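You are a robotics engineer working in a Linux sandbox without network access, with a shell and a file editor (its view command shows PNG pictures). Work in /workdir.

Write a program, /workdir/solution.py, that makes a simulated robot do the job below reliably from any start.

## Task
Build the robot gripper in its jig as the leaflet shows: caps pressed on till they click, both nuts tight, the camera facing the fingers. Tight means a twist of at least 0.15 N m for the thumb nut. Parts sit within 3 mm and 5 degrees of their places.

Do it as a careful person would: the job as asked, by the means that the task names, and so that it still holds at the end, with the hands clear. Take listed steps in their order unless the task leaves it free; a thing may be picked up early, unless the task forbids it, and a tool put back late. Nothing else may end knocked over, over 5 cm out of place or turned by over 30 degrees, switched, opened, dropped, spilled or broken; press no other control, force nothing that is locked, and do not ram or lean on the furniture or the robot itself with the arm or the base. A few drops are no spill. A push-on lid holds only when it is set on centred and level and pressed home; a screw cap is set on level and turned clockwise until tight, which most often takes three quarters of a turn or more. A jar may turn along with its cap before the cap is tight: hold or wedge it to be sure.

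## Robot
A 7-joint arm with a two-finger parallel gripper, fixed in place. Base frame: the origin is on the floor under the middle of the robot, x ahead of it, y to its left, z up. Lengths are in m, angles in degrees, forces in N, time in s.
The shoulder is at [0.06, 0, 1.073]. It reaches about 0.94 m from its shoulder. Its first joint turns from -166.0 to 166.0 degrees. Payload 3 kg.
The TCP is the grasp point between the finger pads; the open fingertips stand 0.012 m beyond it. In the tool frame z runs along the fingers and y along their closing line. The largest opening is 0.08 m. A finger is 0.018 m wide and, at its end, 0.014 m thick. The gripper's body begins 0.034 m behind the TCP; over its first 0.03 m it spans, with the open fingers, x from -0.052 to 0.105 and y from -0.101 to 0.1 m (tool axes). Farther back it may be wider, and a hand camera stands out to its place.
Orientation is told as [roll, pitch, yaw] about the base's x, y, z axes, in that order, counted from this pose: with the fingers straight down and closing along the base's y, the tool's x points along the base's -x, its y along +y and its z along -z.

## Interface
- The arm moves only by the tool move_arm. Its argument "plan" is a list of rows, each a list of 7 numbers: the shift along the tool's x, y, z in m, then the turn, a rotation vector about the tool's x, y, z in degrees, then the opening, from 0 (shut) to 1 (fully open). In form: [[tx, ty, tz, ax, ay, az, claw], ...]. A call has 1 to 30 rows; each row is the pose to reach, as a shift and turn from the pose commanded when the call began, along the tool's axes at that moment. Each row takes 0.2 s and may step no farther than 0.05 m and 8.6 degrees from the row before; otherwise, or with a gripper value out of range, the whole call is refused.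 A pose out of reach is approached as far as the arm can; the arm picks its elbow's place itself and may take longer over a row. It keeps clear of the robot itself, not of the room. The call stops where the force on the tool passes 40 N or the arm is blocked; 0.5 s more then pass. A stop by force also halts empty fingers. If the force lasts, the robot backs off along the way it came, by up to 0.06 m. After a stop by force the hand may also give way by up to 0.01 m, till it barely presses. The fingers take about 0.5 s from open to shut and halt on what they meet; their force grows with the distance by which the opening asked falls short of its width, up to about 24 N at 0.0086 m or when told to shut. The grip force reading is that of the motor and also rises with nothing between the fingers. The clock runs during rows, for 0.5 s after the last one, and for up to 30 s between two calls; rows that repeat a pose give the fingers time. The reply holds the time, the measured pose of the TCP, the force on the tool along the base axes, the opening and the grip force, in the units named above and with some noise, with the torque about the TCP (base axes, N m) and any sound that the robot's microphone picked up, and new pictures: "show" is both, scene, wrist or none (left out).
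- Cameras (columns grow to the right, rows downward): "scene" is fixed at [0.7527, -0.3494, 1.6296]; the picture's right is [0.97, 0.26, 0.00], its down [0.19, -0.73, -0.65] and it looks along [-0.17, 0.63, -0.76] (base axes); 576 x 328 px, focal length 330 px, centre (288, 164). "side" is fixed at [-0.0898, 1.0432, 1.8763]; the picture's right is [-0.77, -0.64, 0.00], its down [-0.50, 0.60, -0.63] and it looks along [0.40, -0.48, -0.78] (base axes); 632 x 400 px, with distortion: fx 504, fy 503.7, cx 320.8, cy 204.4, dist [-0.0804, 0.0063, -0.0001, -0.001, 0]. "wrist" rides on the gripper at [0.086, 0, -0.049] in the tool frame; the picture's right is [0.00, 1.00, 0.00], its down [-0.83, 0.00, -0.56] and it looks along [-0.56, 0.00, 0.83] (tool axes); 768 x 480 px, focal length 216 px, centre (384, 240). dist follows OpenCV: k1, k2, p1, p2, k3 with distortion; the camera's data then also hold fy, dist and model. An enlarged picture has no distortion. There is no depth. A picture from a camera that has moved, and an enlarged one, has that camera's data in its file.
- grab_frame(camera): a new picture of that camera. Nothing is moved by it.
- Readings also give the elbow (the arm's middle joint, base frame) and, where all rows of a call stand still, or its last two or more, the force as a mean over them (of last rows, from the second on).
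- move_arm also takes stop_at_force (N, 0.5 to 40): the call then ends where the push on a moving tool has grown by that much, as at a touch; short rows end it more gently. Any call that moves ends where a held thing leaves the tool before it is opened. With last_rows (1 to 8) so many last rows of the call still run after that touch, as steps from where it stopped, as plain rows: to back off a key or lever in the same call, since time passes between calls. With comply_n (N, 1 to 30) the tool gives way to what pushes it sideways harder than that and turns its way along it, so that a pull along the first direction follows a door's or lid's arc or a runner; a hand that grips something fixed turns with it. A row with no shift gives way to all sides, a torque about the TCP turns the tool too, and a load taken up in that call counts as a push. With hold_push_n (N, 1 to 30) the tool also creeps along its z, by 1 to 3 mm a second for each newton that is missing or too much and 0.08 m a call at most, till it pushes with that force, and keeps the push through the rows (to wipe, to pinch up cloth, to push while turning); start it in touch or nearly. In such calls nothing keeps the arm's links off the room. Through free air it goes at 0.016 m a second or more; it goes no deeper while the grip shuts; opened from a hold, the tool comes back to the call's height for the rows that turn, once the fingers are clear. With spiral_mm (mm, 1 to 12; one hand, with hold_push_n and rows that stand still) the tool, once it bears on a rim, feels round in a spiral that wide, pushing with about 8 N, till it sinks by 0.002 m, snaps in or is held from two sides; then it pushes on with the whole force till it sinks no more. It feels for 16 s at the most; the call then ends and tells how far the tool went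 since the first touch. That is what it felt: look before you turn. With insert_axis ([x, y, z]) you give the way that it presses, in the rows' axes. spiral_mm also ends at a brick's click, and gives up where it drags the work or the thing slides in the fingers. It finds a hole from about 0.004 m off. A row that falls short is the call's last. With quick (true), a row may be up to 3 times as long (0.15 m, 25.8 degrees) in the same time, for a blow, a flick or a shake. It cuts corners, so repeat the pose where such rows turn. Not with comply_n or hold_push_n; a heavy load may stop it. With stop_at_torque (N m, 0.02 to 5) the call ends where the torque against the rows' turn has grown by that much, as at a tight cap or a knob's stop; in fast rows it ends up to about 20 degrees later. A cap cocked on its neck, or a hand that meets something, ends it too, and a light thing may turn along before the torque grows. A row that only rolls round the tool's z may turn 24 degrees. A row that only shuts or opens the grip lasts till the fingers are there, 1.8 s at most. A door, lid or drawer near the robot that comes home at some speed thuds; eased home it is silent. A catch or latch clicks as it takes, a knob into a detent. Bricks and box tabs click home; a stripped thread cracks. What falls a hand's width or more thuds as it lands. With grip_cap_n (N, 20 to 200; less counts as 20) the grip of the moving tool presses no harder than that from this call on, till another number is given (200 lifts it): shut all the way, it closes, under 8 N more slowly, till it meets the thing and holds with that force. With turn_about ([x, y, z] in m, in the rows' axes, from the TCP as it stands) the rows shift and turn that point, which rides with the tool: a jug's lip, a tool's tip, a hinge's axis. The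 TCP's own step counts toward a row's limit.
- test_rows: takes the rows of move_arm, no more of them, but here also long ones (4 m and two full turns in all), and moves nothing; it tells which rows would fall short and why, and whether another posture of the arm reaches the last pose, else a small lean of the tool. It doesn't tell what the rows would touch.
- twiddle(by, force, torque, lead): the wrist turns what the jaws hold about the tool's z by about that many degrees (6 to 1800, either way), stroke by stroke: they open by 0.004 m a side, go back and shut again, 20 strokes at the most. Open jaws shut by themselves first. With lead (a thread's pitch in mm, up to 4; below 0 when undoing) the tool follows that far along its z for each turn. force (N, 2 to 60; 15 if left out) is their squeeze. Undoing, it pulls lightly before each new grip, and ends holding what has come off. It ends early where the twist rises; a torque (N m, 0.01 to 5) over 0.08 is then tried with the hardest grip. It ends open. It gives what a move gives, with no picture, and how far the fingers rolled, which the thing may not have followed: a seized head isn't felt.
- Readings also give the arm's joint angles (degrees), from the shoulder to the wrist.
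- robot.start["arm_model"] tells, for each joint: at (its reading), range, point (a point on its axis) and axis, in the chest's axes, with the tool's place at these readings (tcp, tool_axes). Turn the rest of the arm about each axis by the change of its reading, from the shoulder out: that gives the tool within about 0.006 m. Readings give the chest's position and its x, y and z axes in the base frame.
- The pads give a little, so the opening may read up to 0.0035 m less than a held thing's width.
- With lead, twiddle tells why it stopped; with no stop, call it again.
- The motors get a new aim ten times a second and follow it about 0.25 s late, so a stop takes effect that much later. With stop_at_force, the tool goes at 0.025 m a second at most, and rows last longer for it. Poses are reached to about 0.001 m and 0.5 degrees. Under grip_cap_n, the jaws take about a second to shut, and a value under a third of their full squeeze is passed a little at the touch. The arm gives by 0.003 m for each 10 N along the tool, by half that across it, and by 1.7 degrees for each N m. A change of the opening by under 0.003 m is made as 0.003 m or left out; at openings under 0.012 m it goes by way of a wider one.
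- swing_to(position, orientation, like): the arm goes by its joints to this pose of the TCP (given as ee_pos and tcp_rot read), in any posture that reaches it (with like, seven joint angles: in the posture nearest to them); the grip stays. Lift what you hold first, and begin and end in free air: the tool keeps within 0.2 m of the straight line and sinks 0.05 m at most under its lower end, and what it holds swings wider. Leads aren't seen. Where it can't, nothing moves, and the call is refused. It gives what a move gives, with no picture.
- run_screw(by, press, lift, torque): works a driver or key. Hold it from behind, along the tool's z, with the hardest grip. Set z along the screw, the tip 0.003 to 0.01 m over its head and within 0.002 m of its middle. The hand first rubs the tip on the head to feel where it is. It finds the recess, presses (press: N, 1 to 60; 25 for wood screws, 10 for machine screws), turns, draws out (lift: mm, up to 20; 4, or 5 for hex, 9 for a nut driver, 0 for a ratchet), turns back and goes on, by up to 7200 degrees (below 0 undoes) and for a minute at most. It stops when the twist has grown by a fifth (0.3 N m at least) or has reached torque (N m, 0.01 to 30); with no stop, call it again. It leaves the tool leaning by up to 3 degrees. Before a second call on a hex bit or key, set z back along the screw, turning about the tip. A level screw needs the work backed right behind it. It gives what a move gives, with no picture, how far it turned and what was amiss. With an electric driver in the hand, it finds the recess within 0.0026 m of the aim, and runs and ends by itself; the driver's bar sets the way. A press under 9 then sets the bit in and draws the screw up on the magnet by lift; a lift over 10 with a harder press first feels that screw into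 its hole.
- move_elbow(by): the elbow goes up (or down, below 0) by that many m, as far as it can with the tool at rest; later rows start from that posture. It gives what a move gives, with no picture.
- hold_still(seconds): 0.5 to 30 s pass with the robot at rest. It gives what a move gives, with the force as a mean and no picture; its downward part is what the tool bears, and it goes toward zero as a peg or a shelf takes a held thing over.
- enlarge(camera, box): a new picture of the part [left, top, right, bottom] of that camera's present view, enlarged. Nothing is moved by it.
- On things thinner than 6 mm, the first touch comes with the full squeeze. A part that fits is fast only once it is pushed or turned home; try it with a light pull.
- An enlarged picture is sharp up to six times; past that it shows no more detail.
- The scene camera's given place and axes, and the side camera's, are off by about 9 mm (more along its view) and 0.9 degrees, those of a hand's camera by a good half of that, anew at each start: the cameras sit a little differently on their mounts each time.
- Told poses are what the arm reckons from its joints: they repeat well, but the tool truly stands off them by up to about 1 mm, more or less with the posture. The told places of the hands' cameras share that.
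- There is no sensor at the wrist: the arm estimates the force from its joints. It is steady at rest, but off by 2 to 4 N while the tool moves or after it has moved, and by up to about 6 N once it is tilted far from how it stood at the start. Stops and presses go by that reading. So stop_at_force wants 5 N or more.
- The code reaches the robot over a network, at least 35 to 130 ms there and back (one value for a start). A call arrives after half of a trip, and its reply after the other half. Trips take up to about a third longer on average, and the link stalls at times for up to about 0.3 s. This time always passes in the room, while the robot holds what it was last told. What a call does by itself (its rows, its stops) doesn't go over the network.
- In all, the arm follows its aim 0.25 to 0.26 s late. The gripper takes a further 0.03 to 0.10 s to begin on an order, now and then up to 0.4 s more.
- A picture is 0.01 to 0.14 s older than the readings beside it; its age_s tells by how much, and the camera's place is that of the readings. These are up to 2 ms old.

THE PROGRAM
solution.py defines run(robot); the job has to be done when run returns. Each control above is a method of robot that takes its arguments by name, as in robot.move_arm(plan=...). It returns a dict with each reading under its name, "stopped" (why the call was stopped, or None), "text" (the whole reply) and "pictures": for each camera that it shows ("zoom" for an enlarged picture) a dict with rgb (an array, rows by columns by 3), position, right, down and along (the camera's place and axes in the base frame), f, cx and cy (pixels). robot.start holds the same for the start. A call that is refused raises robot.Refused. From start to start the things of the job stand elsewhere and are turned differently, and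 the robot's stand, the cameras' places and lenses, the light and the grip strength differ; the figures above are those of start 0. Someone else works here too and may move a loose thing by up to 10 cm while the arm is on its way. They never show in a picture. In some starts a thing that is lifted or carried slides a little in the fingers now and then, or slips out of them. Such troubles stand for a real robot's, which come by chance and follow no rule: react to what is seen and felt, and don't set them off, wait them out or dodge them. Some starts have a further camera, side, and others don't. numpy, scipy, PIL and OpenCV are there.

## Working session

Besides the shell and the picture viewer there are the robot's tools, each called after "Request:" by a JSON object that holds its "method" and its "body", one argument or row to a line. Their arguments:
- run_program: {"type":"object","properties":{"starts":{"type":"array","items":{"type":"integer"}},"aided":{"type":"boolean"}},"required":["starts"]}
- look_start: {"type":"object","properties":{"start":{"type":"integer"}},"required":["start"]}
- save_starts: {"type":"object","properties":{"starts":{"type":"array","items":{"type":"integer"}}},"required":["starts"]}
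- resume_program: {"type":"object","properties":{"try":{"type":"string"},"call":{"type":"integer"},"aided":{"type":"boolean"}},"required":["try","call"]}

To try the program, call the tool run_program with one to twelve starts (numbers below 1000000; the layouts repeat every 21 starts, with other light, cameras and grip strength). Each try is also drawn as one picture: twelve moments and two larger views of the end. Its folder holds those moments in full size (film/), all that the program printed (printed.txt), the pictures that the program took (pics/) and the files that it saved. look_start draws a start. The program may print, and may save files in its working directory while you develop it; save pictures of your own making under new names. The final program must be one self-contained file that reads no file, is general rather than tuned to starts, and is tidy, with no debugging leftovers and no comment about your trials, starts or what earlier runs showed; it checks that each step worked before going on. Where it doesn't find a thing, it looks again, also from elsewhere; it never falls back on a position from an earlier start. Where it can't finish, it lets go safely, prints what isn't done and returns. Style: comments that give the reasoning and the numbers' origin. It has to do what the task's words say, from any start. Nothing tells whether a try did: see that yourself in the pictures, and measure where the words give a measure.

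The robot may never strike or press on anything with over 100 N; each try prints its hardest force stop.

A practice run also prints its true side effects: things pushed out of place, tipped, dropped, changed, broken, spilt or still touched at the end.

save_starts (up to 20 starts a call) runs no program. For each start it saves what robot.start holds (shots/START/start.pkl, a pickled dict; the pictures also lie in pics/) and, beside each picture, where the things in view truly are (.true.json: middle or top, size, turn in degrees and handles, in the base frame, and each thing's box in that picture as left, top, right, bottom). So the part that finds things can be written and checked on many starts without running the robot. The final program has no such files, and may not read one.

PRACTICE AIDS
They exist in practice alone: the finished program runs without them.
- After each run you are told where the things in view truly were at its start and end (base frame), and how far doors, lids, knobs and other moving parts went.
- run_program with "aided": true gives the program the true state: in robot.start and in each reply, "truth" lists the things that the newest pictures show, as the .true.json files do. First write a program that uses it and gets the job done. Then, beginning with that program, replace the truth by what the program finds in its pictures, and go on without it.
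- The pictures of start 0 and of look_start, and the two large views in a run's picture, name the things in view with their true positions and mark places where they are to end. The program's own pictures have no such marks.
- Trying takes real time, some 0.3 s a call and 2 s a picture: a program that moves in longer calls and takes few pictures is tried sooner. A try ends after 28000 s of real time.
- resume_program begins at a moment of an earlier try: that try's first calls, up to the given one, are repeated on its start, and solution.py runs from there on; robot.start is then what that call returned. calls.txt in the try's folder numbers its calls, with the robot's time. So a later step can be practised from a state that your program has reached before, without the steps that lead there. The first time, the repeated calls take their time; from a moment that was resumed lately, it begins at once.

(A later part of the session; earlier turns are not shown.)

```bash
cd /workdir; cat src/30_fit.py src/40_arm.py src/50_find.py
```

```text
# ---------------------------------------------------------------- fitting shapes to pictures

class Picture:
    """A picture of the hand's camera, with the tool's pose, the camera's pose and the jaws' opening at that moment."""

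    def __init__(self, data, tool, mount, width):
        self.rgb, self.f, self.cx, self.cy = data["rgb"], data["f"], data["cx"] - 0.5, data["cy"] - 0.5
        self.tool, self.camera, self.width = tool, tool @ mount, width
        self.size = np.array(self.rgb.shape[1::-1])
        self._blurred = {}

    def blurred(self, sigma):
        """The picture with its shadows lifted (black parts have edges too) and blurred by about sigma pixels."""
        step = max(0, round(2 * math.log2(max(sigma, 0.1))))
        if step not in self._blurred:
            lifted = np.sqrt((self.rgb.astype(np.float32) + 8) / 263)
            self._blurred[step] = cv2.GaussianBlur(lifted, (0, 0), 0.9 * 2 ** (step / 2))
        return self._blurred[step]

    def pixels(self, seen):
        """Where points given in the camera's axes lie in the picture."""
        return seen[..., :2] * (self.f / np.maximum(seen[..., 2:], 1.0)) + (self.cx, self.cy)

    def project(self, points):
        return self.pixels(apply(inv(self.camera), points))

    def on_level(self, u, v, z):
        """Where the rays through these pixels meet the height z."""
        rays = np.stack([u - self.cx, v - self.cy, self.f + 0 * u], -1) @ self.camera[:3, :3].T
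        return self.camera[:3, 3] + rays * (z - self.camera[2, 3]) / np.minimum(rays[..., 2:], -1.0)

    def inside(self, uv, margin=0.0):
        return ((uv >= margin) & (uv <= self.size - 1 - margin)).all(-1)


def sample(image, uv):
    """The image's colours at an array of positions."""
    flat = uv.reshape(-1, 2).astype(np.float32)
    grid = np.r_[flat, np.zeros((-len(flat) % 1024, 2), np.float32)].reshape(-1, 1024, 2)
    out = cv2.remap(image, grid, None, cv2.INTER_LINEAR, borderMode=cv2.BORDER_REPLICATE)
    return out.reshape(grid.shape[0] * 1024, -1)[:len(flat)].reshape(*uv.shape[:-1], -1)


class Edges:
    """The edge samples of a shape that a picture should show. T and the blockers' poses are in the camera's axes."""

    def __init__(self, picture, shape, T, blockers=(), most=700):
        eye = inv(T)[:3, 3]
        view = eye - shape.points
        view /= np.linalg.norm(view, axis=1, keepdims=True)
        a, b = (shape.n1 * view).sum(1), (shape.n2 * view).sum(1)
        i = np.flatnonzero(np.where(shape.sharp, np.maximum(a, b) > 0.05, a * b < 0))
        seen = apply(T, shape.points[i])
        i = i[(seen[:, 2] > 20) & picture.inside(picture.pixels(seen), 4)]
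        i = i[~shape.hides(eye, shape.points[i], -0.03)]
        for other, U in blockers:
            back = inv(U)
            i = i[~other.hides(back[:3, 3], apply(back @ T, shape.points[i]), 0.3)]
        if len(i) > most:
            i = i[np.linspace(0, len(i) - 1, most).astype(int)]
        self.picture, self.T, self.points = picture, T, shape.points[i]
        self.outline = (a * b < 0)[i] & ~shape.crease[i]
        self.tangents = shape.tangents[i]
        self.aim(T)

    def aim(self, T):
        seen = apply(T, self.points)
        self.uv = self.picture.pixels(seen)
        along = self.picture.pixels(seen + 0.1 * self.tangents @ T[:3, :3].T) - self.uv
        self.along = along / np.maximum(np.linalg.norm(along, axis=1, keepdims=True), 1e-9)
        self.across = self.along[:, ::-1] * (1, -1)
        self.scale = self.picture.f / float(np.median(seen[:, 2])) if len(seen) else 1.0     # pixels per mm

    def match(self, reach):
        """Look across each sample, up to reach mm, for the nearest clear step in colour."""
        span = max(reach * self.scale, 2.5)
        step = max(span / 10, 0.8)
        n = int(span / step) + 2
        offsets = np.arange(-n, n + 1) * step
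        line = self.uv[:, None] + offsets[:, None] * self.across[:, None]
        image = self.picture.blurred(step * 0.8)
        profile = sum(sample(image, line + side * 1.8 * step * self.along[:, None]) for side in (-1, 0, 1)) / 3
        slope = np.linalg.norm(profile[:, 2:] - profile[:, :-2], axis=2)
        mid, rows = slope[:, 1:-1], np.arange(len(slope))
        floor = max(0.008, 2.0 * float(np.percentile(slope, 25)))
        peak = (mid >= slope[:, :-2]) & (mid > slope[:, 2:]) & (mid > floor)
        score = peak * np.sqrt(mid) * np.exp(-0.7 * (offsets[2:-2] / span) ** 2)
        k = score.argmax(1)
        left, top, right = slope[rows, k], slope[rows, k + 1], slope[rows, k + 2]
        shift = offsets[k + 2] + step * np.clip(0.5 * (right - left) / np.maximum(2 * top - left - right, 1e-9), -1, 1)
        self.found = self.uv + shift[:, None] * self.across
        self.weight = peak[rows, k] * np.clip(top / (floor + 0.04), 0, 1) * np.where(self.outline, 1.0, 0.5)

    def misses(self, T):
        """By how many mm each sample misses the step that was found for it."""
        return ((self.picture.pixels(apply(T, self.points)) - self.found) * self.across).sum(1) / self.scale


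class Fit:
    """Moves shapes until their edges lie on the pictures' edges.

    sights: (picture, shape, place, blockers), where place(x) is the shape's pose in the camera's axes.
    spread: how far each of the unknowns x may be from zero. reaches: the search widths in mm, wide to narrow.
    Results: x; support, the share of the outline that was found where it should be; count, how many samples were.
    """

    def __init__(self, sights, spread, reaches=(2.0, 1.2, 0.7, 0.45), start=None):
        spread = np.asarray(spread, float)
        free = np.flatnonzero(spread > 0)
        x = np.zeros(len(spread)) if start is None else np.array(start, float)
        prior = np.diag(1 / spread[free] ** 2)
        normal, self.support, self.share, self.count = prior, 0.0, 0.0, 0
        every = [None] * len(sights)
        for reach in reaches:
            for k, (picture, shape, place, blockers) in enumerate(sights):
                T = place(x)
                if every[k] is None or np.abs(untwist(inv(every[k].T) @ T)).max() > 1.5:
                    every[k] = Edges(picture, shape, T, blockers)
                every[k].aim(T)
            self.seen = [(edges, sight[2]) for edges, sight in zip(every, sights) if len(edges.points) > 5]
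            if not self.seen:
                break
            for edges, _ in self.seen:
                edges.match(reach)
            weight = np.concatenate([edges.weight for edges, _ in self.seen])
            width = np.concatenate([np.full(len(edges.points), max(reach / 3, 0.7 / edges.scale))
                                    for edges, _ in self.seen])
            base = self._misses(x)
            slopes = np.stack([(self._misses(x + 0.01 * np.eye(len(x))[k]) - base) / 0.01 for k in free], 1)
            move = np.zeros(len(free))
            for _ in range(6):
                # Neighbouring samples err alike, so each counts as only a part of a measurement.
                w = 0.3 * weight / width ** 2 / (1 + ((base + slopes @ move) / width) ** 2) ** 2
                normal = slopes.T @ (w[:, None] * slopes) + prior
                move = -np.linalg.solve(normal, slopes.T @ (w * base) + prior @ x[free])
            x[free] += move
            outline = np.concatenate([edges.outline for edges, _ in self.seen])
            hit = (weight > 0) & (np.abs(self._misses(x)) < np.maximum(0.3, 1.4 * width))
            self.support = float(hit[outline].sum() / max(outline.sum(), 1))
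            self.share, self.count = float(hit.mean()), int(hit.sum())
        self.x, self.error = x, np.zeros(len(x))
        self.error[free] = np.sqrt(np.diag(np.linalg.inv(normal)))

    def _misses(self, x):
        return np.concatenate([edges.misses(place(x)) for edges, place in self.seen])


# ---------------------------------------------------------------- the arm and its camera

DOWN = np.diag([-1.0, 1, -1, 1])             # fingers straight down, the camera on the -x side
SHOULDER = np.array([60.0, 0, 1073])
TIP = 11.8                                   # from the TCP to the fingertips, found by touching the table


def tool_pose(x, y, z, yaw, pitch=0.0):
    """With a positive pitch the camera's side of the hand is raised."""
    return pose(x, y, z, yaw) @ twist([0, 0, 0, 0, pitch, 0]) @ DOWN


def shifted(T, x=0.0, y=0.0, z=0.0):
    return pose(x, y, z) @ T


def azimuth(point):
    return math.degrees(math.atan2(point[1] - SHOULDER[1], point[0] - SHOULDER[0]))


def unpack(T):
    """A tool pose as place, lean (a level rotation vector) and yaw counted from the way out from the shoulder.

    The last joint has its dead sector near -135 degrees, so the yaw runs from there and no blend crosses it.
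    """
    axis = np.cross([0, 0, 1], -T[:3, 2])
    lean = axis / max(np.linalg.norm(axis), 1e-9) * tilt_of(T @ DOWN)
    yaw = yaw_of(twist([0, 0, 0, *-lean]) @ T @ DOWN) - azimuth(T[:3, 3])
    return np.r_[T[:3, 3], lean[:2], wrap(yaw - 45) + 45]


def pack(v):
    return twist([*v[:5], 0]) @ pose(yaw=v[5] + azimuth(v)) @ DOWN


def between(A, B, step=44.0, turn=7.5):
    """The poses on the way from A to B, spaced to stay under the limits for a row."""
    a, b = unpack(A), unpack(B)
    angle = np.linalg.norm(b[3:5] - a[3:5]) + abs(b[5] + azimuth(b) - a[5] - azimuth(a))
    n = max(1, math.ceil(np.linalg.norm(b[:3] - a[:3]) / step), math.ceil(angle / turn))
    yaws = np.linspace(a[5] + azimuth(a), b[5] + azimuth(b), n + 1)
    return [pack([*v[:5], yaw - azimuth(v)]) for v, yaw in zip(np.linspace(a, b, n + 1), yaws)][1:]


def told_pose(data):
    T = np.eye(4)
    u, _, vt = np.linalg.svd(np.stack([data["right"], data["down"], data["along"]], 1))
    T[:3, :3], T[:3, 3] = u @ vt, 1000 * np.asarray(data["position"])
    return T


class Arm:
    """Moves the tool to poses in the base frame and takes pictures with the hand's camera."""

    def __init__(self, robot):
        self.robot = robot
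        self.note(robot.start)
        self.opening = min(self.width, 80.0)
        self.lens = robot.start["pictures"]["wrist"]
        self.told_mount = inv(self.T) @ told_pose(self.lens)
        self.mount = self.told_mount

    def note(self, reply):
        self.reply, self.stopped = reply, reply.get("stopped")
        self.T = np.eye(4)
        self.T[:3, :3] = Rotation.from_euler("xyz", reply["tcp_rot"], degrees=True).as_matrix() @ DOWN[:3, :3]
        self.T[:3, 3] = 1000 * np.asarray(reply["ee_pos"])
        self.width, self.force = 1000 * reply["width"], np.array(reply["wrist_force"])

    def rows(self, poses):
        steps = [untwist(inv(self.T) @ T) for T in poses]
        return [[float(v) for v in (*(s[:3] / 1000), *s[3:], self.opening / 80)] for s in steps]

    def follow(self, poses, **options):
        """Rows count from the measured pose, which takes out the arm's standing error. False if stopped."""
        for first in range(0, len(poses), 22):       # 22 rows turn by less than half a turn
            self.note(self.robot.move_arm(plan=self.rows(poses[first:first + 22]), **options))
            if self.stopped:
                return False
        return True

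    def go(self, T):
        """A plain move through free air. The last pose is repeated so that the arm is at rest for a picture."""
        return self.follow(between(self.T, T) + [T, T])

    def feel(self, T, step, force):
        """A slow move, `step` mm a row, that ends at a push of this many N. False if it did."""
        return self.follow(between(self.T, T, step, step) + [T], stop_at_force=force)

    def grip(self, opening):
        self.opening = float(np.clip(opening, 0, 80))
        self.follow([self.T])

    def look(self, points=None):
        """A picture that is enlarged as far as it can be with all these points in it."""
        whole = Picture(self.lens, self.T, self.mount, self.width)
        low, high = np.zeros(2), whole.size
        if points is not None:
            uv = np.clip(whole.project(points), low, high)
            low, high = uv.min(0), uv.max(0)
        half = whole.size / 2 * np.clip(((high - low) / whole.size).max(), 1 / 6, 1)    # sharp up to six times
        middle = np.clip((low + high) / 2, half, whole.size - half)
        reply = self.robot.enlarge(camera="wrist", box=[float(v) for v in (*(middle - half), *(middle + half))])
        return Picture(reply["pictures"]["zoom"], self.T, self.mount, self.width)


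# ---------------------------------------------------------------- finding things

JIG = jig_shape()


def find_jig(picture, table):
    """The jig's pose in a picture from above, or None. Rectangles of its plate's size are tried in turn."""
    step, half = 2.0, 300
    centre = picture.on_level(picture.cx, 0.7 * picture.cy, table)[:2]
    (x0, y0, _), (x1, y1, top) = JIG.solids[0].min(0), JIG.solids[0].max(0)
    w, h = round((x1 - x0) / 2 / step), round((y1 - y0) / 2 / step)
    axis = (np.arange(2 * half) - half) * step
    uv = picture.project(level(np.stack(np.meshgrid(axis, axis), -1).reshape(-1, 2) + centre, table + top))
    plan = np.c_[sample(picture.blurred(1), uv).mean(1), picture.inside(uv)].reshape(2 * half, -1, 2)
    guesses = []
    for yaw in range(0, 180, 3):
        turned = cv2.warpAffine(plan, cv2.getRotationMatrix2D((half, half), yaw, 1), plan.shape[:2])
        slopes = np.array([cv2.Sobel(turned[..., 0], -1, *order) for order in ((1, 0), (0, 1))])
        slopes *= turned[..., 1] / (np.hypot(*slopes) + 0.04)
        long, short = (np.sqrt(cv2.dilate(np.abs(cv2.blur(s * np.abs(s), size)), np.ones((3, 3))))
                       for s, size in zip(slopes, ((1, 2 * h), (2 * w, 1))))
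        score = sum(np.roll(long, s * w, 1) + np.roll(short, s * h, 0) for s in (-1, 1))
        for _ in range(4):
            v, u = np.unravel_index(score.argmax(), score.shape)
            guesses.append((score[v, u], pose(*centre, table, yaw) @ pose(axis[u], axis[v])))
            score[max(v - 8, 0):v + 9, max(u - 8, 0):u + 9] = 0
    view, best = inv(picture.camera), (0.6, None)        # the jig itself gets 0.7 or more, other things up to 0.55
    for _, plate in sorted(guesses, key=lambda guess: -guess[0])[:20]:
        for flip in (0, 180):
            T = plate @ pose(yaw=flip) @ pose(0, -(y0 + y1) / 2)
            fit = Fit([(picture, JIG, lambda x: view @ T @ twist(x), ())], [8, 8, 10, 0.5, 0.5, 4], (6, 4, 2.5, 1.5))
            if fit.support > best[0] and fit.count > 200:
                best = fit.support, T @ twist(fit.x)
    return best[1]


def find_jaws(picture, mount):
    """A first correction of the camera's mount, which may be a centimetre off, from a picture of the fingers."""
    sights = [(picture, jaws_shape(round(picture.width, 1)), lambda x: inv(mount @ twist(x)), ())]
    starts = [(x, y, z, 0, 0, 0) for x in range(-12, 13, 4) for y in range(-12, 13, 4) for z in range(-12, 13, 6)]
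    fits = [Fit(sights, [20, 20, 20, 0, 0, 0.5], (3, 1.5, 0.7), start) for start in starts]
    return mount @ twist(max(fits, key=lambda fit: fit.count).x)


def calibrate(mount, jig, views, close):
    """The camera's mount and the jig's pose that agree with views of the jig and a close one of the fingers."""
    def seen(k):                             # each view also gets an error of the arm's own, x[10 + 6 k:]
        back = inv(views[k].tool) @ jig
        return lambda x: inv(twist(x[10 + 6 * k:16 + 6 * k]) @ mount @ twist(x[:6])) @ back @ pose(*x[6:10])

    sights = [(view, JIG, seen(k), [(jaws_shape(round(view.width)), inv(mount))]) for k, view in enumerate(views)]
    sights.append((close, jaws_shape(round(close.width, 1)), lambda x: inv(mount @ twist(x[:6])), ()))
    spread = [2, 2, 2, 0.7, 0.7, 0.7, 5, 5, 8, 1] + [0.3, 0.3, 0.3, 0.06, 0.06, 0.06] * len(views)
    fit = Fit(sights, spread, (5, 4, 3, 2, 1.2, 0.7, 0.45, 0.45))
    return mount @ twist(fit.x[:6]), jig @ pose(*fit.x[6:10]), fit.support
```

```bash
cd /workdir; cat src/55_parts.py src/57_kinds.py src/60_plan.py
```

```text
# The parts' ranges of hue once the table is taken as white. Gleaming brass overexposes and so turns greenish.
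HUES = {"red": (-15, 12.5), "orange": (12.5, 33), "yellow": (33, 85), "green": (110, 146), "teal": (169, 203),
        "blue": (203, 237)}
TELLING = ["black", *HUES]
BENCH = rect(-600, 600, -200, 500)           # the table top in the jig's axes
FIXTURES = [(board_shape(420), (-40, 250), 16), (board_shape(210), (360, 220), 20),
            (spool_shape(), (-456, 370), 0), (holder_shape(), (-405, 0), 0)]


def find_fixture(pictures, shape, near, swing):
    """A fixture's pose within 0.1 m and `swing` degrees of `near`, or None: the strongest outlines, then a fit."""
    shifts = level(np.stack(np.meshgrid(*[np.arange(-100, 101, 4.0)] * 2), -1).reshape(-1, 2), 0)
    best = 0.5, None
    for picture in pictures:
        view = inv(picture.camera)
        blockers = [(jaws_shape(round(picture.width)), view @ picture.tool)]
        if picture.inside(picture.project(apply(near, shape.corners))).mean() < 0.9:
            continue
        edges = Edges(picture, shape, view @ near, blockers, 240)
        points, across = edges.points[edges.outline], edges.across[edges.outline]
        gap, guesses = max(3 * edges.scale, 1.5), []
        for yaw in range(-swing, swing + 1, 2):
            uv = picture.project(apply(near @ pose(yaw=yaw), points) + shifts[:, None])
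            step = np.subtract(*(sample(picture.blurred(gap / 3), uv + s * gap * across) for s in (-1, 1)))
            score = np.minimum(np.linalg.norm(step, axis=2), 0.08).sum(1)
            guesses += [(score[k], shifted(near @ pose(yaw=yaw), *shifts[k])) for k in np.argsort(-score)[:6]]
        for _, T in sorted(guesses, key=lambda guess: -guess[0])[:6]:
            fit = Fit([(picture, shape, lambda x: view @ T @ pose(*x), blockers)], [10, 10, 0, swing], (6, 4, 2))
            if fit.support > best[0]:
                best = fit.support, T @ pose(*fit.x)
    return best[1]


def paint(size, project, eye, shape, T):
    """An image that tells for each pixel which of the shape's solids shows there, counted from 1."""
    image = np.zeros(size[::-1], np.uint8)
    away = apply(T, shape.centres) - eye
    for k in np.argsort(-np.linalg.norm(away * (0.5, 0.5, 1), axis=1)):
        outline = np.clip(project(apply(T, shape.solids[k])), -2000, 2000)
        cv2.fillConvexPoly(image, cv2.convexHull((16 * outline).astype(np.int32)), int(k + 1), shift=4)
    return image


class Colours:
    """A picture shrunk to about a pixel a millimetre and sorted into the telling colours.

    What lies off the table or behind a known thing of a like colour counts neither for nor against a part.
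    """

    def __init__(self, picture, jig, known):
        self.picture, self.eye, self.table = picture, picture.camera[:3, 3], jig[2, 3]
        distance = np.linalg.norm(picture.on_level(picture.cx, picture.cy, self.table) - self.eye)
        self.shrink = min(1.0, 1.2 * distance / picture.f)
        self.scale = self.shrink * picture.f / distance
        small = cv2.resize(picture.rgb, None, fx=self.shrink, fy=self.shrink, interpolation=cv2.INTER_AREA)
        size = small.shape[1::-1]
        grid = np.stack(np.meshgrid(*(np.arange(n) for n in size)), -1).reshape(-1, 2)
        spots = apply(inv(jig), self.on_level(grid, self.table)).reshape(*small.shape)
        bench = ((spots[..., :2] > BENCH.min(0) + 2) & (spots[..., :2] < BENCH.max(0) - 2)).all(-1)
        open_ = {colour: bench.copy() for colour in TELLING}
        for shape, T in known:
            if apply(inv(picture.camera) @ T, shape.corners)[:, 2].min() > 5:
                hidden = grow(paint(size, self.project, self.eye, shape, T) > 0, 1.5 * self.scale)
                for colour in TELLING:
                    if colour == "black" or colour in shape.colours or "white" in shape.colours:
                        open_[colour] &= ~hidden
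        bare = small[open_["black"]] if open_["black"].sum() > 100 else small.reshape(-1, 3)
        white = np.median(bare[bare.sum(1) >= np.median(bare.sum(1))], axis=0)
        hue, purity, light = cv2.split(cv2.cvtColor((small / white).astype(np.float32), cv2.COLOR_RGB2HSV))
        around = cv2.morphologyEx(light, cv2.MORPH_CLOSE, np.ones((round(35 * self.scale),) * 2))
        vivid = (purity > 0.3) & (purity * light > 0.11)
        shows = {colour: vivid & ((hue - low) % 360 < high - low) for colour, (low, high) in HUES.items()}
        dark = light < 0.6 * np.clip(around, 0.72, 1)    # black parts are 0.2 to 0.45 as bright as the table
        shows["black"] = dark & ~np.any(list(shows.values()), axis=0)
        self.open = {colour: open_[colour].astype(np.float32) for colour in TELLING}
        self.shows = {colour: shows[colour] * self.open[colour] for colour in TELLING}

    def project(self, points):
        return (self.picture.project(points) + 0.5) * self.shrink - 0.5

    def on_level(self, uv, z):
        return self.picture.on_level(*((np.asarray(uv) + 0.5) / self.shrink - 0.5).T, z)

    def blobs(self, colour):
        """Centre, size and area of each patch of a colour."""
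        joined = cv2.morphologyEx(self.shows[colour].astype(np.uint8), cv2.MORPH_CLOSE, np.ones((3, 3)))
        _, _, stats, centres = cv2.connectedComponentsWithStats(joined)
        return [(c, s[2:4], s[4]) for c, s in zip(centres[1:], stats[1:]) if s[4] > 25 * self.scale ** 2]

    def area(self, kind, T):
        """How many pixels of its telling colour a part at this pose shows."""
        shift = 150 - self.project(apply(T, kind.middle))
        which = paint((300, 300), lambda points: self.project(points) + shift, self.eye, kind.shape, T)
        return (np.array(["", *kind.shape.colours]) == kind.colour)[which].sum()

    def match(self, kind, T, blob_size):
        """Slides the look of a part at pose T over a blob: how well it agrees at best (0 to 1), and at which pose."""
        uv = self.project(apply(T, kind.shape.corners))
        margin = round(6 * self.scale)
        corner = np.floor(uv.min(0)).astype(int) - margin
        size = np.ceil(uv.max(0)).astype(int) + margin - corner
        which = paint(size, lambda points: self.project(points) - corner, self.eye, kind.shape, T)
        names = np.array(["clear", *kind.shape.colours])
        looks = {colour: (names == colour)[which] for colour in TELLING if colour in names}
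        rim = grow(np.any(list(looks.values()), axis=0), margin) & ~grow((names != "clear")[which], 1)
        slack = np.maximum(blob_size - np.ptp(uv, axis=0), 0).astype(int) // 2 + round(14 * self.scale)

        def slide(image, look):
            window = cv2.warpAffine(image, np.c_[np.eye(2), slack - corner], tuple(size + 2 * slack))
            return cv2.matchTemplate(window, look.astype(np.float32), cv2.TM_CCORR)

        agreed = sum(slide(self.shows[colour], look) for colour, look in looks.items())
        due = sum(slide(self.open[colour], look) for colour, look in looks.items())
        whole = sum(look.sum() for look in looks.values())
        score = agreed / (due + 0.3 * (whole - due) + slide(self.shows[kind.colour], rim) + 1)
        v, u = np.unravel_index(score.argmax(), score.shape)
        middle = apply(T, kind.middle)
        moved = self.on_level(self.project(middle) + (u, v) - slack, middle[2])
        return float(score[v, u]), shifted(T, *(moved - middle))


def grow(mask, pixels):
    size = 2 * max(1, round(pixels)) + 1
    return cv2.dilate(mask.astype(np.uint8), cv2.getStructuringElement(cv2.MORPH_ELLIPSE, (size, size))) > 0


def find_parts(picture, jig, known, kinds):
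    """(score, kind, pose) of whatever stands on the table in this picture and looks like one of these kinds."""
    known = known + [(jaws_shape(round(picture.width)), picture.tool)]
    colours, view, found = Colours(picture, jig, known), inv(picture.camera), []
    blockers = [(shape, view @ T) for shape, T in known]
    for kind in kinds:
        for centre, size, area in colours.blobs(kind.colour):
            spot = pose(*colours.on_level(centre, colours.table + kind.middle[2])[:2], colours.table)
            guesses = [spot @ pose(yaw=yaw) @ pose(*-kind.middle[:2]) for yaw in range(0, kind.period or 1, 10)]
            areas = [colours.area(kind, T) for T in guesses[::9]]
            if not 0.35 * min(areas) < area < 2.6 * max(areas):      # half hidden, or touching its twin
                continue
            matches = [colours.match(kind, T, size) for T in guesses]
            scores = np.array([score for score, _ in matches])
            peaks = (scores >= np.roll(scores, 1)) & (scores >= np.roll(scores, -1)) & (scores > 0.45)
            for k in sorted(np.flatnonzero(peaks), key=lambda k: -scores[k])[:4]:
                T = matches[k][1]
                fit = Fit([(picture, kind.shape, lambda x: view @ T @ about(kind.middle, pose(*x)), blockers)],
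                          [4, 4, 0, 8 * bool(kind.period)], (4, 3, 2, 1.2) if kind.period else (2, 1.2))
                T = T @ about(kind.middle, pose(*fit.x))
                found.append((colours.match(kind, T, 0)[0] * fit.support, kind, T))
    return found


def about(point, T):
    """The motion T, made about this point."""
    return pose(*point) @ T @ pose(*-np.asarray(point))


# ---------------------------------------------------------------- the parts and the leaflet's steps

# A hold: where the fingertips go in the part's axes, the way the jaws close (None: any way, the place is round),
# the width between them, and how much worse it is than the part's best hold.
Hold = collections.namedtuple("Hold", "x y z closing width cost")


def underside(shape):
    """Points 3 mm apart on a shape as seen from below, and up to 8 mm round it."""
    lowest = np.full((300, 300), np.inf, np.float32)
    for solid in sorted(shape.solids, key=lambda solid: -solid[:, 2].min()):
        cv2.fillConvexPoly(lowest, cv2.convexHull(np.rint(solid[:, :2] + 150).astype(np.int32)), solid[:, 2].min())
    lowest = cv2.erode(lowest, cv2.getStructuringElement(cv2.MORPH_ELLIPSE, (17, 17)))[::3, ::3]
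    rows, columns = np.nonzero(lowest < 1000)
    return np.c_[3 * columns - 150, 3 * rows - 150, lowest[rows, columns]]


class Kind:
    """A sort of part: its shape, the colour to find it by, the turn after which it is the same, and its holds.

    twins: turns after which it looks nearly the same, and which only a close picture tells apart.
    """

    def __init__(self, name, shape, colour, period, holds, twins=()):
        self.name, self.shape, self.colour, self.period, self.twins = name, shape, colour, period, twins
        self.holds = [Hold(*hold) for hold in holds]
        plan = paint((300, 300), lambda points: points[:, :2] + 150, (0, 0, 1e4), shape, np.eye(4))
        rows, columns = np.nonzero((np.array(["", *shape.colours]) == colour)[plan])
        height = np.mean([c[2] for c, shade in zip(shape.centres, shape.colours) if shade == colour])
        self.middle = np.array([columns.mean() - 150, rows.mean() - 150, height])     # of what has that colour
        self.height = shape.corners[:, 2].max()
        self.underside = underside(shape)


def link_kind(name, colour, tooth_angles=()):
    return Kind(name, link_shape(colour, tooth_angles), colour, 360, [(0, 0, 11.2, None, 14, 0), (36, 0, 1.8, 90, 14, 1)])


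def finger_kind(colour, side):
    holds = [(5, 21, 1.8, -13.2, 16, 0), (14.6, 50, 1.8, -22.5, 16, 0.5), (21.3, SLOT[1], 6, 0, 15.8, 3),
             (21.3, SLOT[1], 6, 90, 33.7, 3)]
    return Kind(colour + " finger", finger_shape(colour, side), colour, 360,
                [(side * x, y, z, side * closing, width, cost) for x, y, z, closing, width, cost in holds])


FRAME = Kind("frame", frame_shape(), "black", 360,       # across two pins near its middle, or by its block
             [(0, 0, 24, 0, 41, 0), (0, -55, 17, 0, 31.2, 4), (14, 17, 24, 103.2, 40, 3), (-14, 17, 24, 76.8, 40, 3)])
SERVO = Kind("servo", servo_shape(), "black", 360,       # a stud stands beside its seat, so the first hold is offset
             [(0, -7.5, 30.5, 0, 39.6, 0), (0, 0, 30.5, 0, 39.6, 0), (0, 0, 30, 90, 19.7, 0)], [180])
PINION = Kind("pinion", pinion_shape(), "yellow", 90, [(0, 0, 11.2, None, 16, 0)], [30, 60])
ORANGE_LINK = link_kind("orange gear link", "orange", range(50, 311, 20))
BLUE_LINK = link_kind("blue gear link", "blue", range(40, 321, 20))
GUIDE = link_kind("guide link", "green")
ORANGE_FINGER, BLUE_FINGER = finger_kind("orange", -1), finger_kind("blue", 1)
CAP = Kind("cap", cap_shape(), "black", 0, [(0, 0, 2.2, None, 16, 0)])
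PAD = Kind("pad", pad_shape(), "red", 360, [(-5.6, 0, 11.5, 0, 16.2, 0), (-9.9, 0, 7, 90, 31.4, 1)])
COVER = Kind("cover", cover_shape(), "black", 360, [(0, 17, 8.2, 0, 25.6, 0), (0, 17, 8.2, 90, 17.7, 0.5)])
NUT = Kind("nut", nut_shape(), "yellow", 0, [(0, 0, 4.5, None, 21.6, 0)])
CAMERA = Kind("camera", camera_shape(), "teal", 360, [(0, 0, 19, 0, 29.9, 0), (0, 2.9, 19, 90, 23.8, 1.5)], [180])


class Step:
    """One part's place in the jig's axes.

    entry: how far above its seat it may first touch something. hosts: two of its points, each with the step whose
    part carries it (None: the jig). slide: how far above its seat it may be let go, being guided by then.
    """

    def __init__(self, name, kind, seat, entry, hosts, slide=0.0):
        self.name, self.kind, self.seat, self.entry, self.hosts, self.slide = name, kind, seat, entry, hosts, slide


def on(host):
    return [((0, 0, 0), host), ((20, 0, 0), host)]


def leaflet():
    """The steps in the leaflet's order. Its last step has the nuts and the camera: the nuts need the room first."""
    frame = Step("frame", FRAME, pose(z=31.4), 9.4, on(None), 3)
    servo = Step("servo", SERVO, frame.seat @ pose(8, -30, -18.5), 26.5, on(frame), 8)
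    pinion = Step("pinion", PINION, servo.seat @ pose(10, 0, 39.3), 10.8, on(servo), 2)
    gears, guides, fingers, caps, pads = [], [], [], [], []
    for side, word, gear_kind, finger_kind_ in ((1, "right", ORANGE_LINK, ORANGE_FINGER), (-1, "left", BLUE_LINK, BLUE_FINGER)):
        gear, guide = (Step(f"{word} {name} link", kind, pose(side * x, y, 52.8, 90 - side * (90 - LINK_ANGLE)), 27.6,
                            [((0, 0, 0), frame), ((LINK, 0, 0), None)], 3)
                       for name, kind, (x, y) in (("gear", gear_kind, GEAR_PIVOT), ("guide", GUIDE, GUIDE_PIVOT)))
        finger = Step(f"{word} finger", finger_kind_, pose(*apply(gear.seat, (LINK, 0, 9.75))), 17.3,
                      [((0, 0, 0), gear), ((-8 * side, 34, 0), guide)], 3)
        gears, guides, fingers = gears + [gear], guides + [guide], fingers + [finger]
        caps += [Step(f"cap of the {link.name}", CAP, link.seat @ pose(LINK, 0, 20), 7, on(link)) for link in (gear, guide)]
        pads += [Step(f"{word} pad", PAD, finger.seat @ pose(-side * SLOT[0], SLOT[1], 2.8, 90 - 90 * side), 14.1,
                      on(finger), 5)]
    cover = Step("cover", COVER, frame.seat @ pose(z=42), 17, on(frame), 2)
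    nuts = [Step(f"{word} nut", NUT, cover.seat @ pose(side * STUD[0], STUD[1], 5.9), 11.1, on(frame))
            for side, word in ((1, "right"), (-1, "left"))]
    camera = Step("camera", CAMERA, cover.seat @ pose(0, 17, 8), 11.9, on(cover))
    return [frame, servo, pinion, *gears, *guides, *fingers, *caps, *pads, cover, *nuts, camera]


STEPS = leaflet()


# ---------------------------------------------------------------- planning holds and ways

class Relief:
    """The height of whatever stands on the bench, in cells of half a millimetre."""

    def __init__(self, jig, things):
        self.to_cells = np.diag([2.0, 2, 1, 1]) @ pose(*(100 - BENCH.min(0))) @ inv(jig)
        self.heights = np.zeros((2 * (np.ptp(BENCH, axis=0) + 200)).astype(int)[::-1], np.float32)
        solids = [apply(self.to_cells @ T, solid) for shape, T in things for solid in shape.solids]
        for solid in sorted(solids, key=lambda solid: solid[:, 2].max()):
            outline = cv2.convexHull((16 * solid[:, :2]).astype(np.int32))
            cv2.fillConvexPoly(self.heights, outline, float(solid[:, 2].max()), shift=4)

    def rise(self, T, points):
        """How far these points, at pose T, have to be raised to be clear of everything (below 0: they are)."""
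        cells = apply(self.to_cells @ T, points)
        u, v = np.clip(np.rint(cells[:, :2]).astype(int), 0, np.array(self.heights.shape[::-1]) - 1).T
        return float((self.heights[v, u] - cells[:, 2]).max())


def skin(x0, x1, y0, y1, z, spacing, filled=True):
    """Points on a level rectangle, or only on its rim."""
    axes = [np.linspace(a, b, math.ceil((b - a) / spacing) + 1) for a, b in ((x0, x1), (y0, y1))]
    grid = np.stack(np.meshgrid(*axes), -1).reshape(-1, 2)
    return level(grid if filled else grid[np.isin(grid[:, 0], (x0, x1)) | np.isin(grid[:, 1], (y0, y1))], z)


@functools.lru_cache(maxsize=256)
def hand_points(opening, margin):
    """Points on the hand in the tool's axes, grown sideways by margin and downward by a little.

    Felt against the jig's posts, a finger is 14.7 mm thick over its last 15 mm and then swells by 0.57 mm a mm.
    """
    points = []
    for height in (0, 3, 7, 11, 15, 18, 21, 24, 27, 30, 34, 38):
        half, thick = 8.8 + 0.04 * height + margin, 14.7 + 0.57 * max(height - 15, 0) + margin
        finger = skin(-half, half, opening / 2, opening / 2 + thick, TIP + 0.7 - height, 2.5, height == 0)
        points += [finger, finger * (1, -1, 1)]
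    m = 2 + margin
    points += [skin(-22 - m, 22 + m, -102 - m, 102 + m, -32, 3.3), skin(-33 - m, 33 + m, -104 - m, 104 + m, -43, 4, False),
               skin(-52 - m, -20, -22 - m, 22 + m, -38, 4), skin(20, 68, -16 - m, 16 + m, -46, 4),
               skin(66 - m, 105 + m, -16 - m, 16 + m, -31, 4)]                 # body, cable box, camera's arm, camera
    points += [skin(-55 - m, 105 + m, -104 - m, 104 + m, -75, 12, False)]
    points += [level(ring(0, 0, 65 + m), z) for z in (-110, -150, -200)]       # wrist
    return np.concatenate(points)


def in_reach(T):
    """The arm's links span 0.719 m to the wrist, which is 0.207 m behind the TCP and 0.088 m to the side."""
    flange = T[:3, 3] - 207 * T[:3, 2] - SHOULDER
    along = flange @ T[:3, 2]
    span = math.hypot(along, math.sqrt(flange @ flange - along ** 2) - 88)
    return span < 709 and -98 < unpack(T)[5] < 188       # the last joint ends at about -105 and 195 degrees


# A grasp: the hold, the tool's pose in the part's axes, its pitch, the opening that it comes with, its cost and,
# if it suits the part's seat, the part's pose there, the opening to leave with and the height to let go at.
Grasp = collections.namedtuple("Grasp", "hold tool pitch opening cost seat")


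def grasps(kind, pitches=(0,)):
    """All ways of putting the tool on a part's holds, best first."""
    out = []
    for hold in kind.holds:
        for closing in range(0, 360, 10) if hold.closing is None else (hold.closing, hold.closing + 180):
            for pitch in pitches:
                # A pitched fingertip meets the part with its low corner, so that corner goes near the hold.
                corner = -np.clip(pitch / 5, -3, 3)
                z = hold.z + (8.8 - abs(corner)) * abs(math.sin(math.radians(pitch)))
                for aside in (0, -3, 3):
                    T = tool_pose(hold.x, hold.y, z, closing - 90, pitch) @ pose(aside - corner, 0, -TIP)
                    out.append(Grasp(hold, T, pitch, 0, hold.cost + abs(pitch) / 8 + 0.7 * abs(aside), None))
    return sorted(out, key=lambda grasp: grasp.cost)


# The gap between each finger and the part, the room kept round the fingers, and the cost of having no more.
ROOMS = ((5.0, 5.0, 0.0), (4.0, 2.5, 0.6), (3.0, 1.5, 1.4), (2.2, 0.9, 3.0))


def roomiest(relief, T, width, slide=0.0):
    """(cost, opening, rise) of the roomiest way to stand at T with open jaws, raised by `slide` at most; or None."""
    options = []
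    for gap, margin, cost in ROOMS:
        rise = max(relief.rise(T, hand_points(width + 2 * gap, margin)), 0.0)
        if rise <= slide:
            options.append((cost + 0.5 * rise, width + 2 * gap, rise))
        if rise == 0:
            break
    return min(options, default=None)


def turns(kind):
    """The turns about its own axis that leave a part looking the same."""
    return [pose(yaw=yaw) for yaw in range(0, 360, kind.period or 10)]


def seatings(relief, step, seat):
    """For each upright grasp that suits the seat: (cost, the part's pose there, opening, rise)."""
    found, tried = {}, {}
    for k, grasp in enumerate(grasps(step.kind)):
        for turn in turns(step.kind):
            T = seat @ turn @ grasp.tool
            key = grasp.hold, tuple(np.rint(T[:2].ravel() * 20))
            if key not in tried:
                tried[key] = in_reach(T) and roomiest(relief, T, grasp.hold.width, step.slide)
            if tried[key]:
                cost = tried[key][0] + abs(unpack(T)[5] - 30) / 150
                if cost < found.get(k, (np.inf,))[0]:
                    found[k] = (cost, seat @ turn, *tried[key][1:])
    return found


def best_grasp(relief, T, options):
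    """The best of these grasps for a part at pose T, with its opening and whole cost; None if none has room."""
    best = None
    for grasp in sorted(options, key=lambda grasp: grasp.cost):
        if best and grasp.cost >= best.cost:
            break
        room = in_reach(T @ grasp.tool) and roomiest(relief, T @ grasp.tool, grasp.hold.width)
        if room:
            cost = grasp.cost + room[0] + abs(unpack(T @ grasp.tool)[5] - 30) / 150
            if not best or cost < best.cost:
                best = grasp._replace(opening=room[1], cost=cost)
    return best


def way(relief, start, end, points, clearance):
    """Poses from start to end: straight up, across with this clearance under these points of the tool, and down."""
    path = [start] + between(start, end, clearance / 3, 2.5)
    along = np.r_[0, np.cumsum([max(np.linalg.norm(b[:2, 3] - a[:2, 3]), 4) for a, b in zip(path, path[1:])])]
    need = np.array([T[2, 3] + max(relief.rise(T, points) + clearance, 0) for T in path])
    if len(path) < 4:                        # hardly a move: the points' own margin covers it
        return between(start, end, clearance / 2) + [end] * 2
    z = (need - np.maximum(np.abs(along[:, None] - along) - clearance, 0)).max(1)    # rises early, at 45 degrees
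    z = np.minimum(np.maximum.accumulate(z), np.maximum.accumulate(z[::-1])[::-1])
    across = [shifted(T, z=height - T[2, 3]) for T, height in zip(path, z)]
    up, down = between(start, across[0], clearance), between(across[-1], end, clearance / 2)
    # The arm follows a quarter of a second late; a repeated pose keeps it from cutting a corner.
    return up + across[:1] + across[3::3] + across[-1:] * 2 + down + [end] * 2
```

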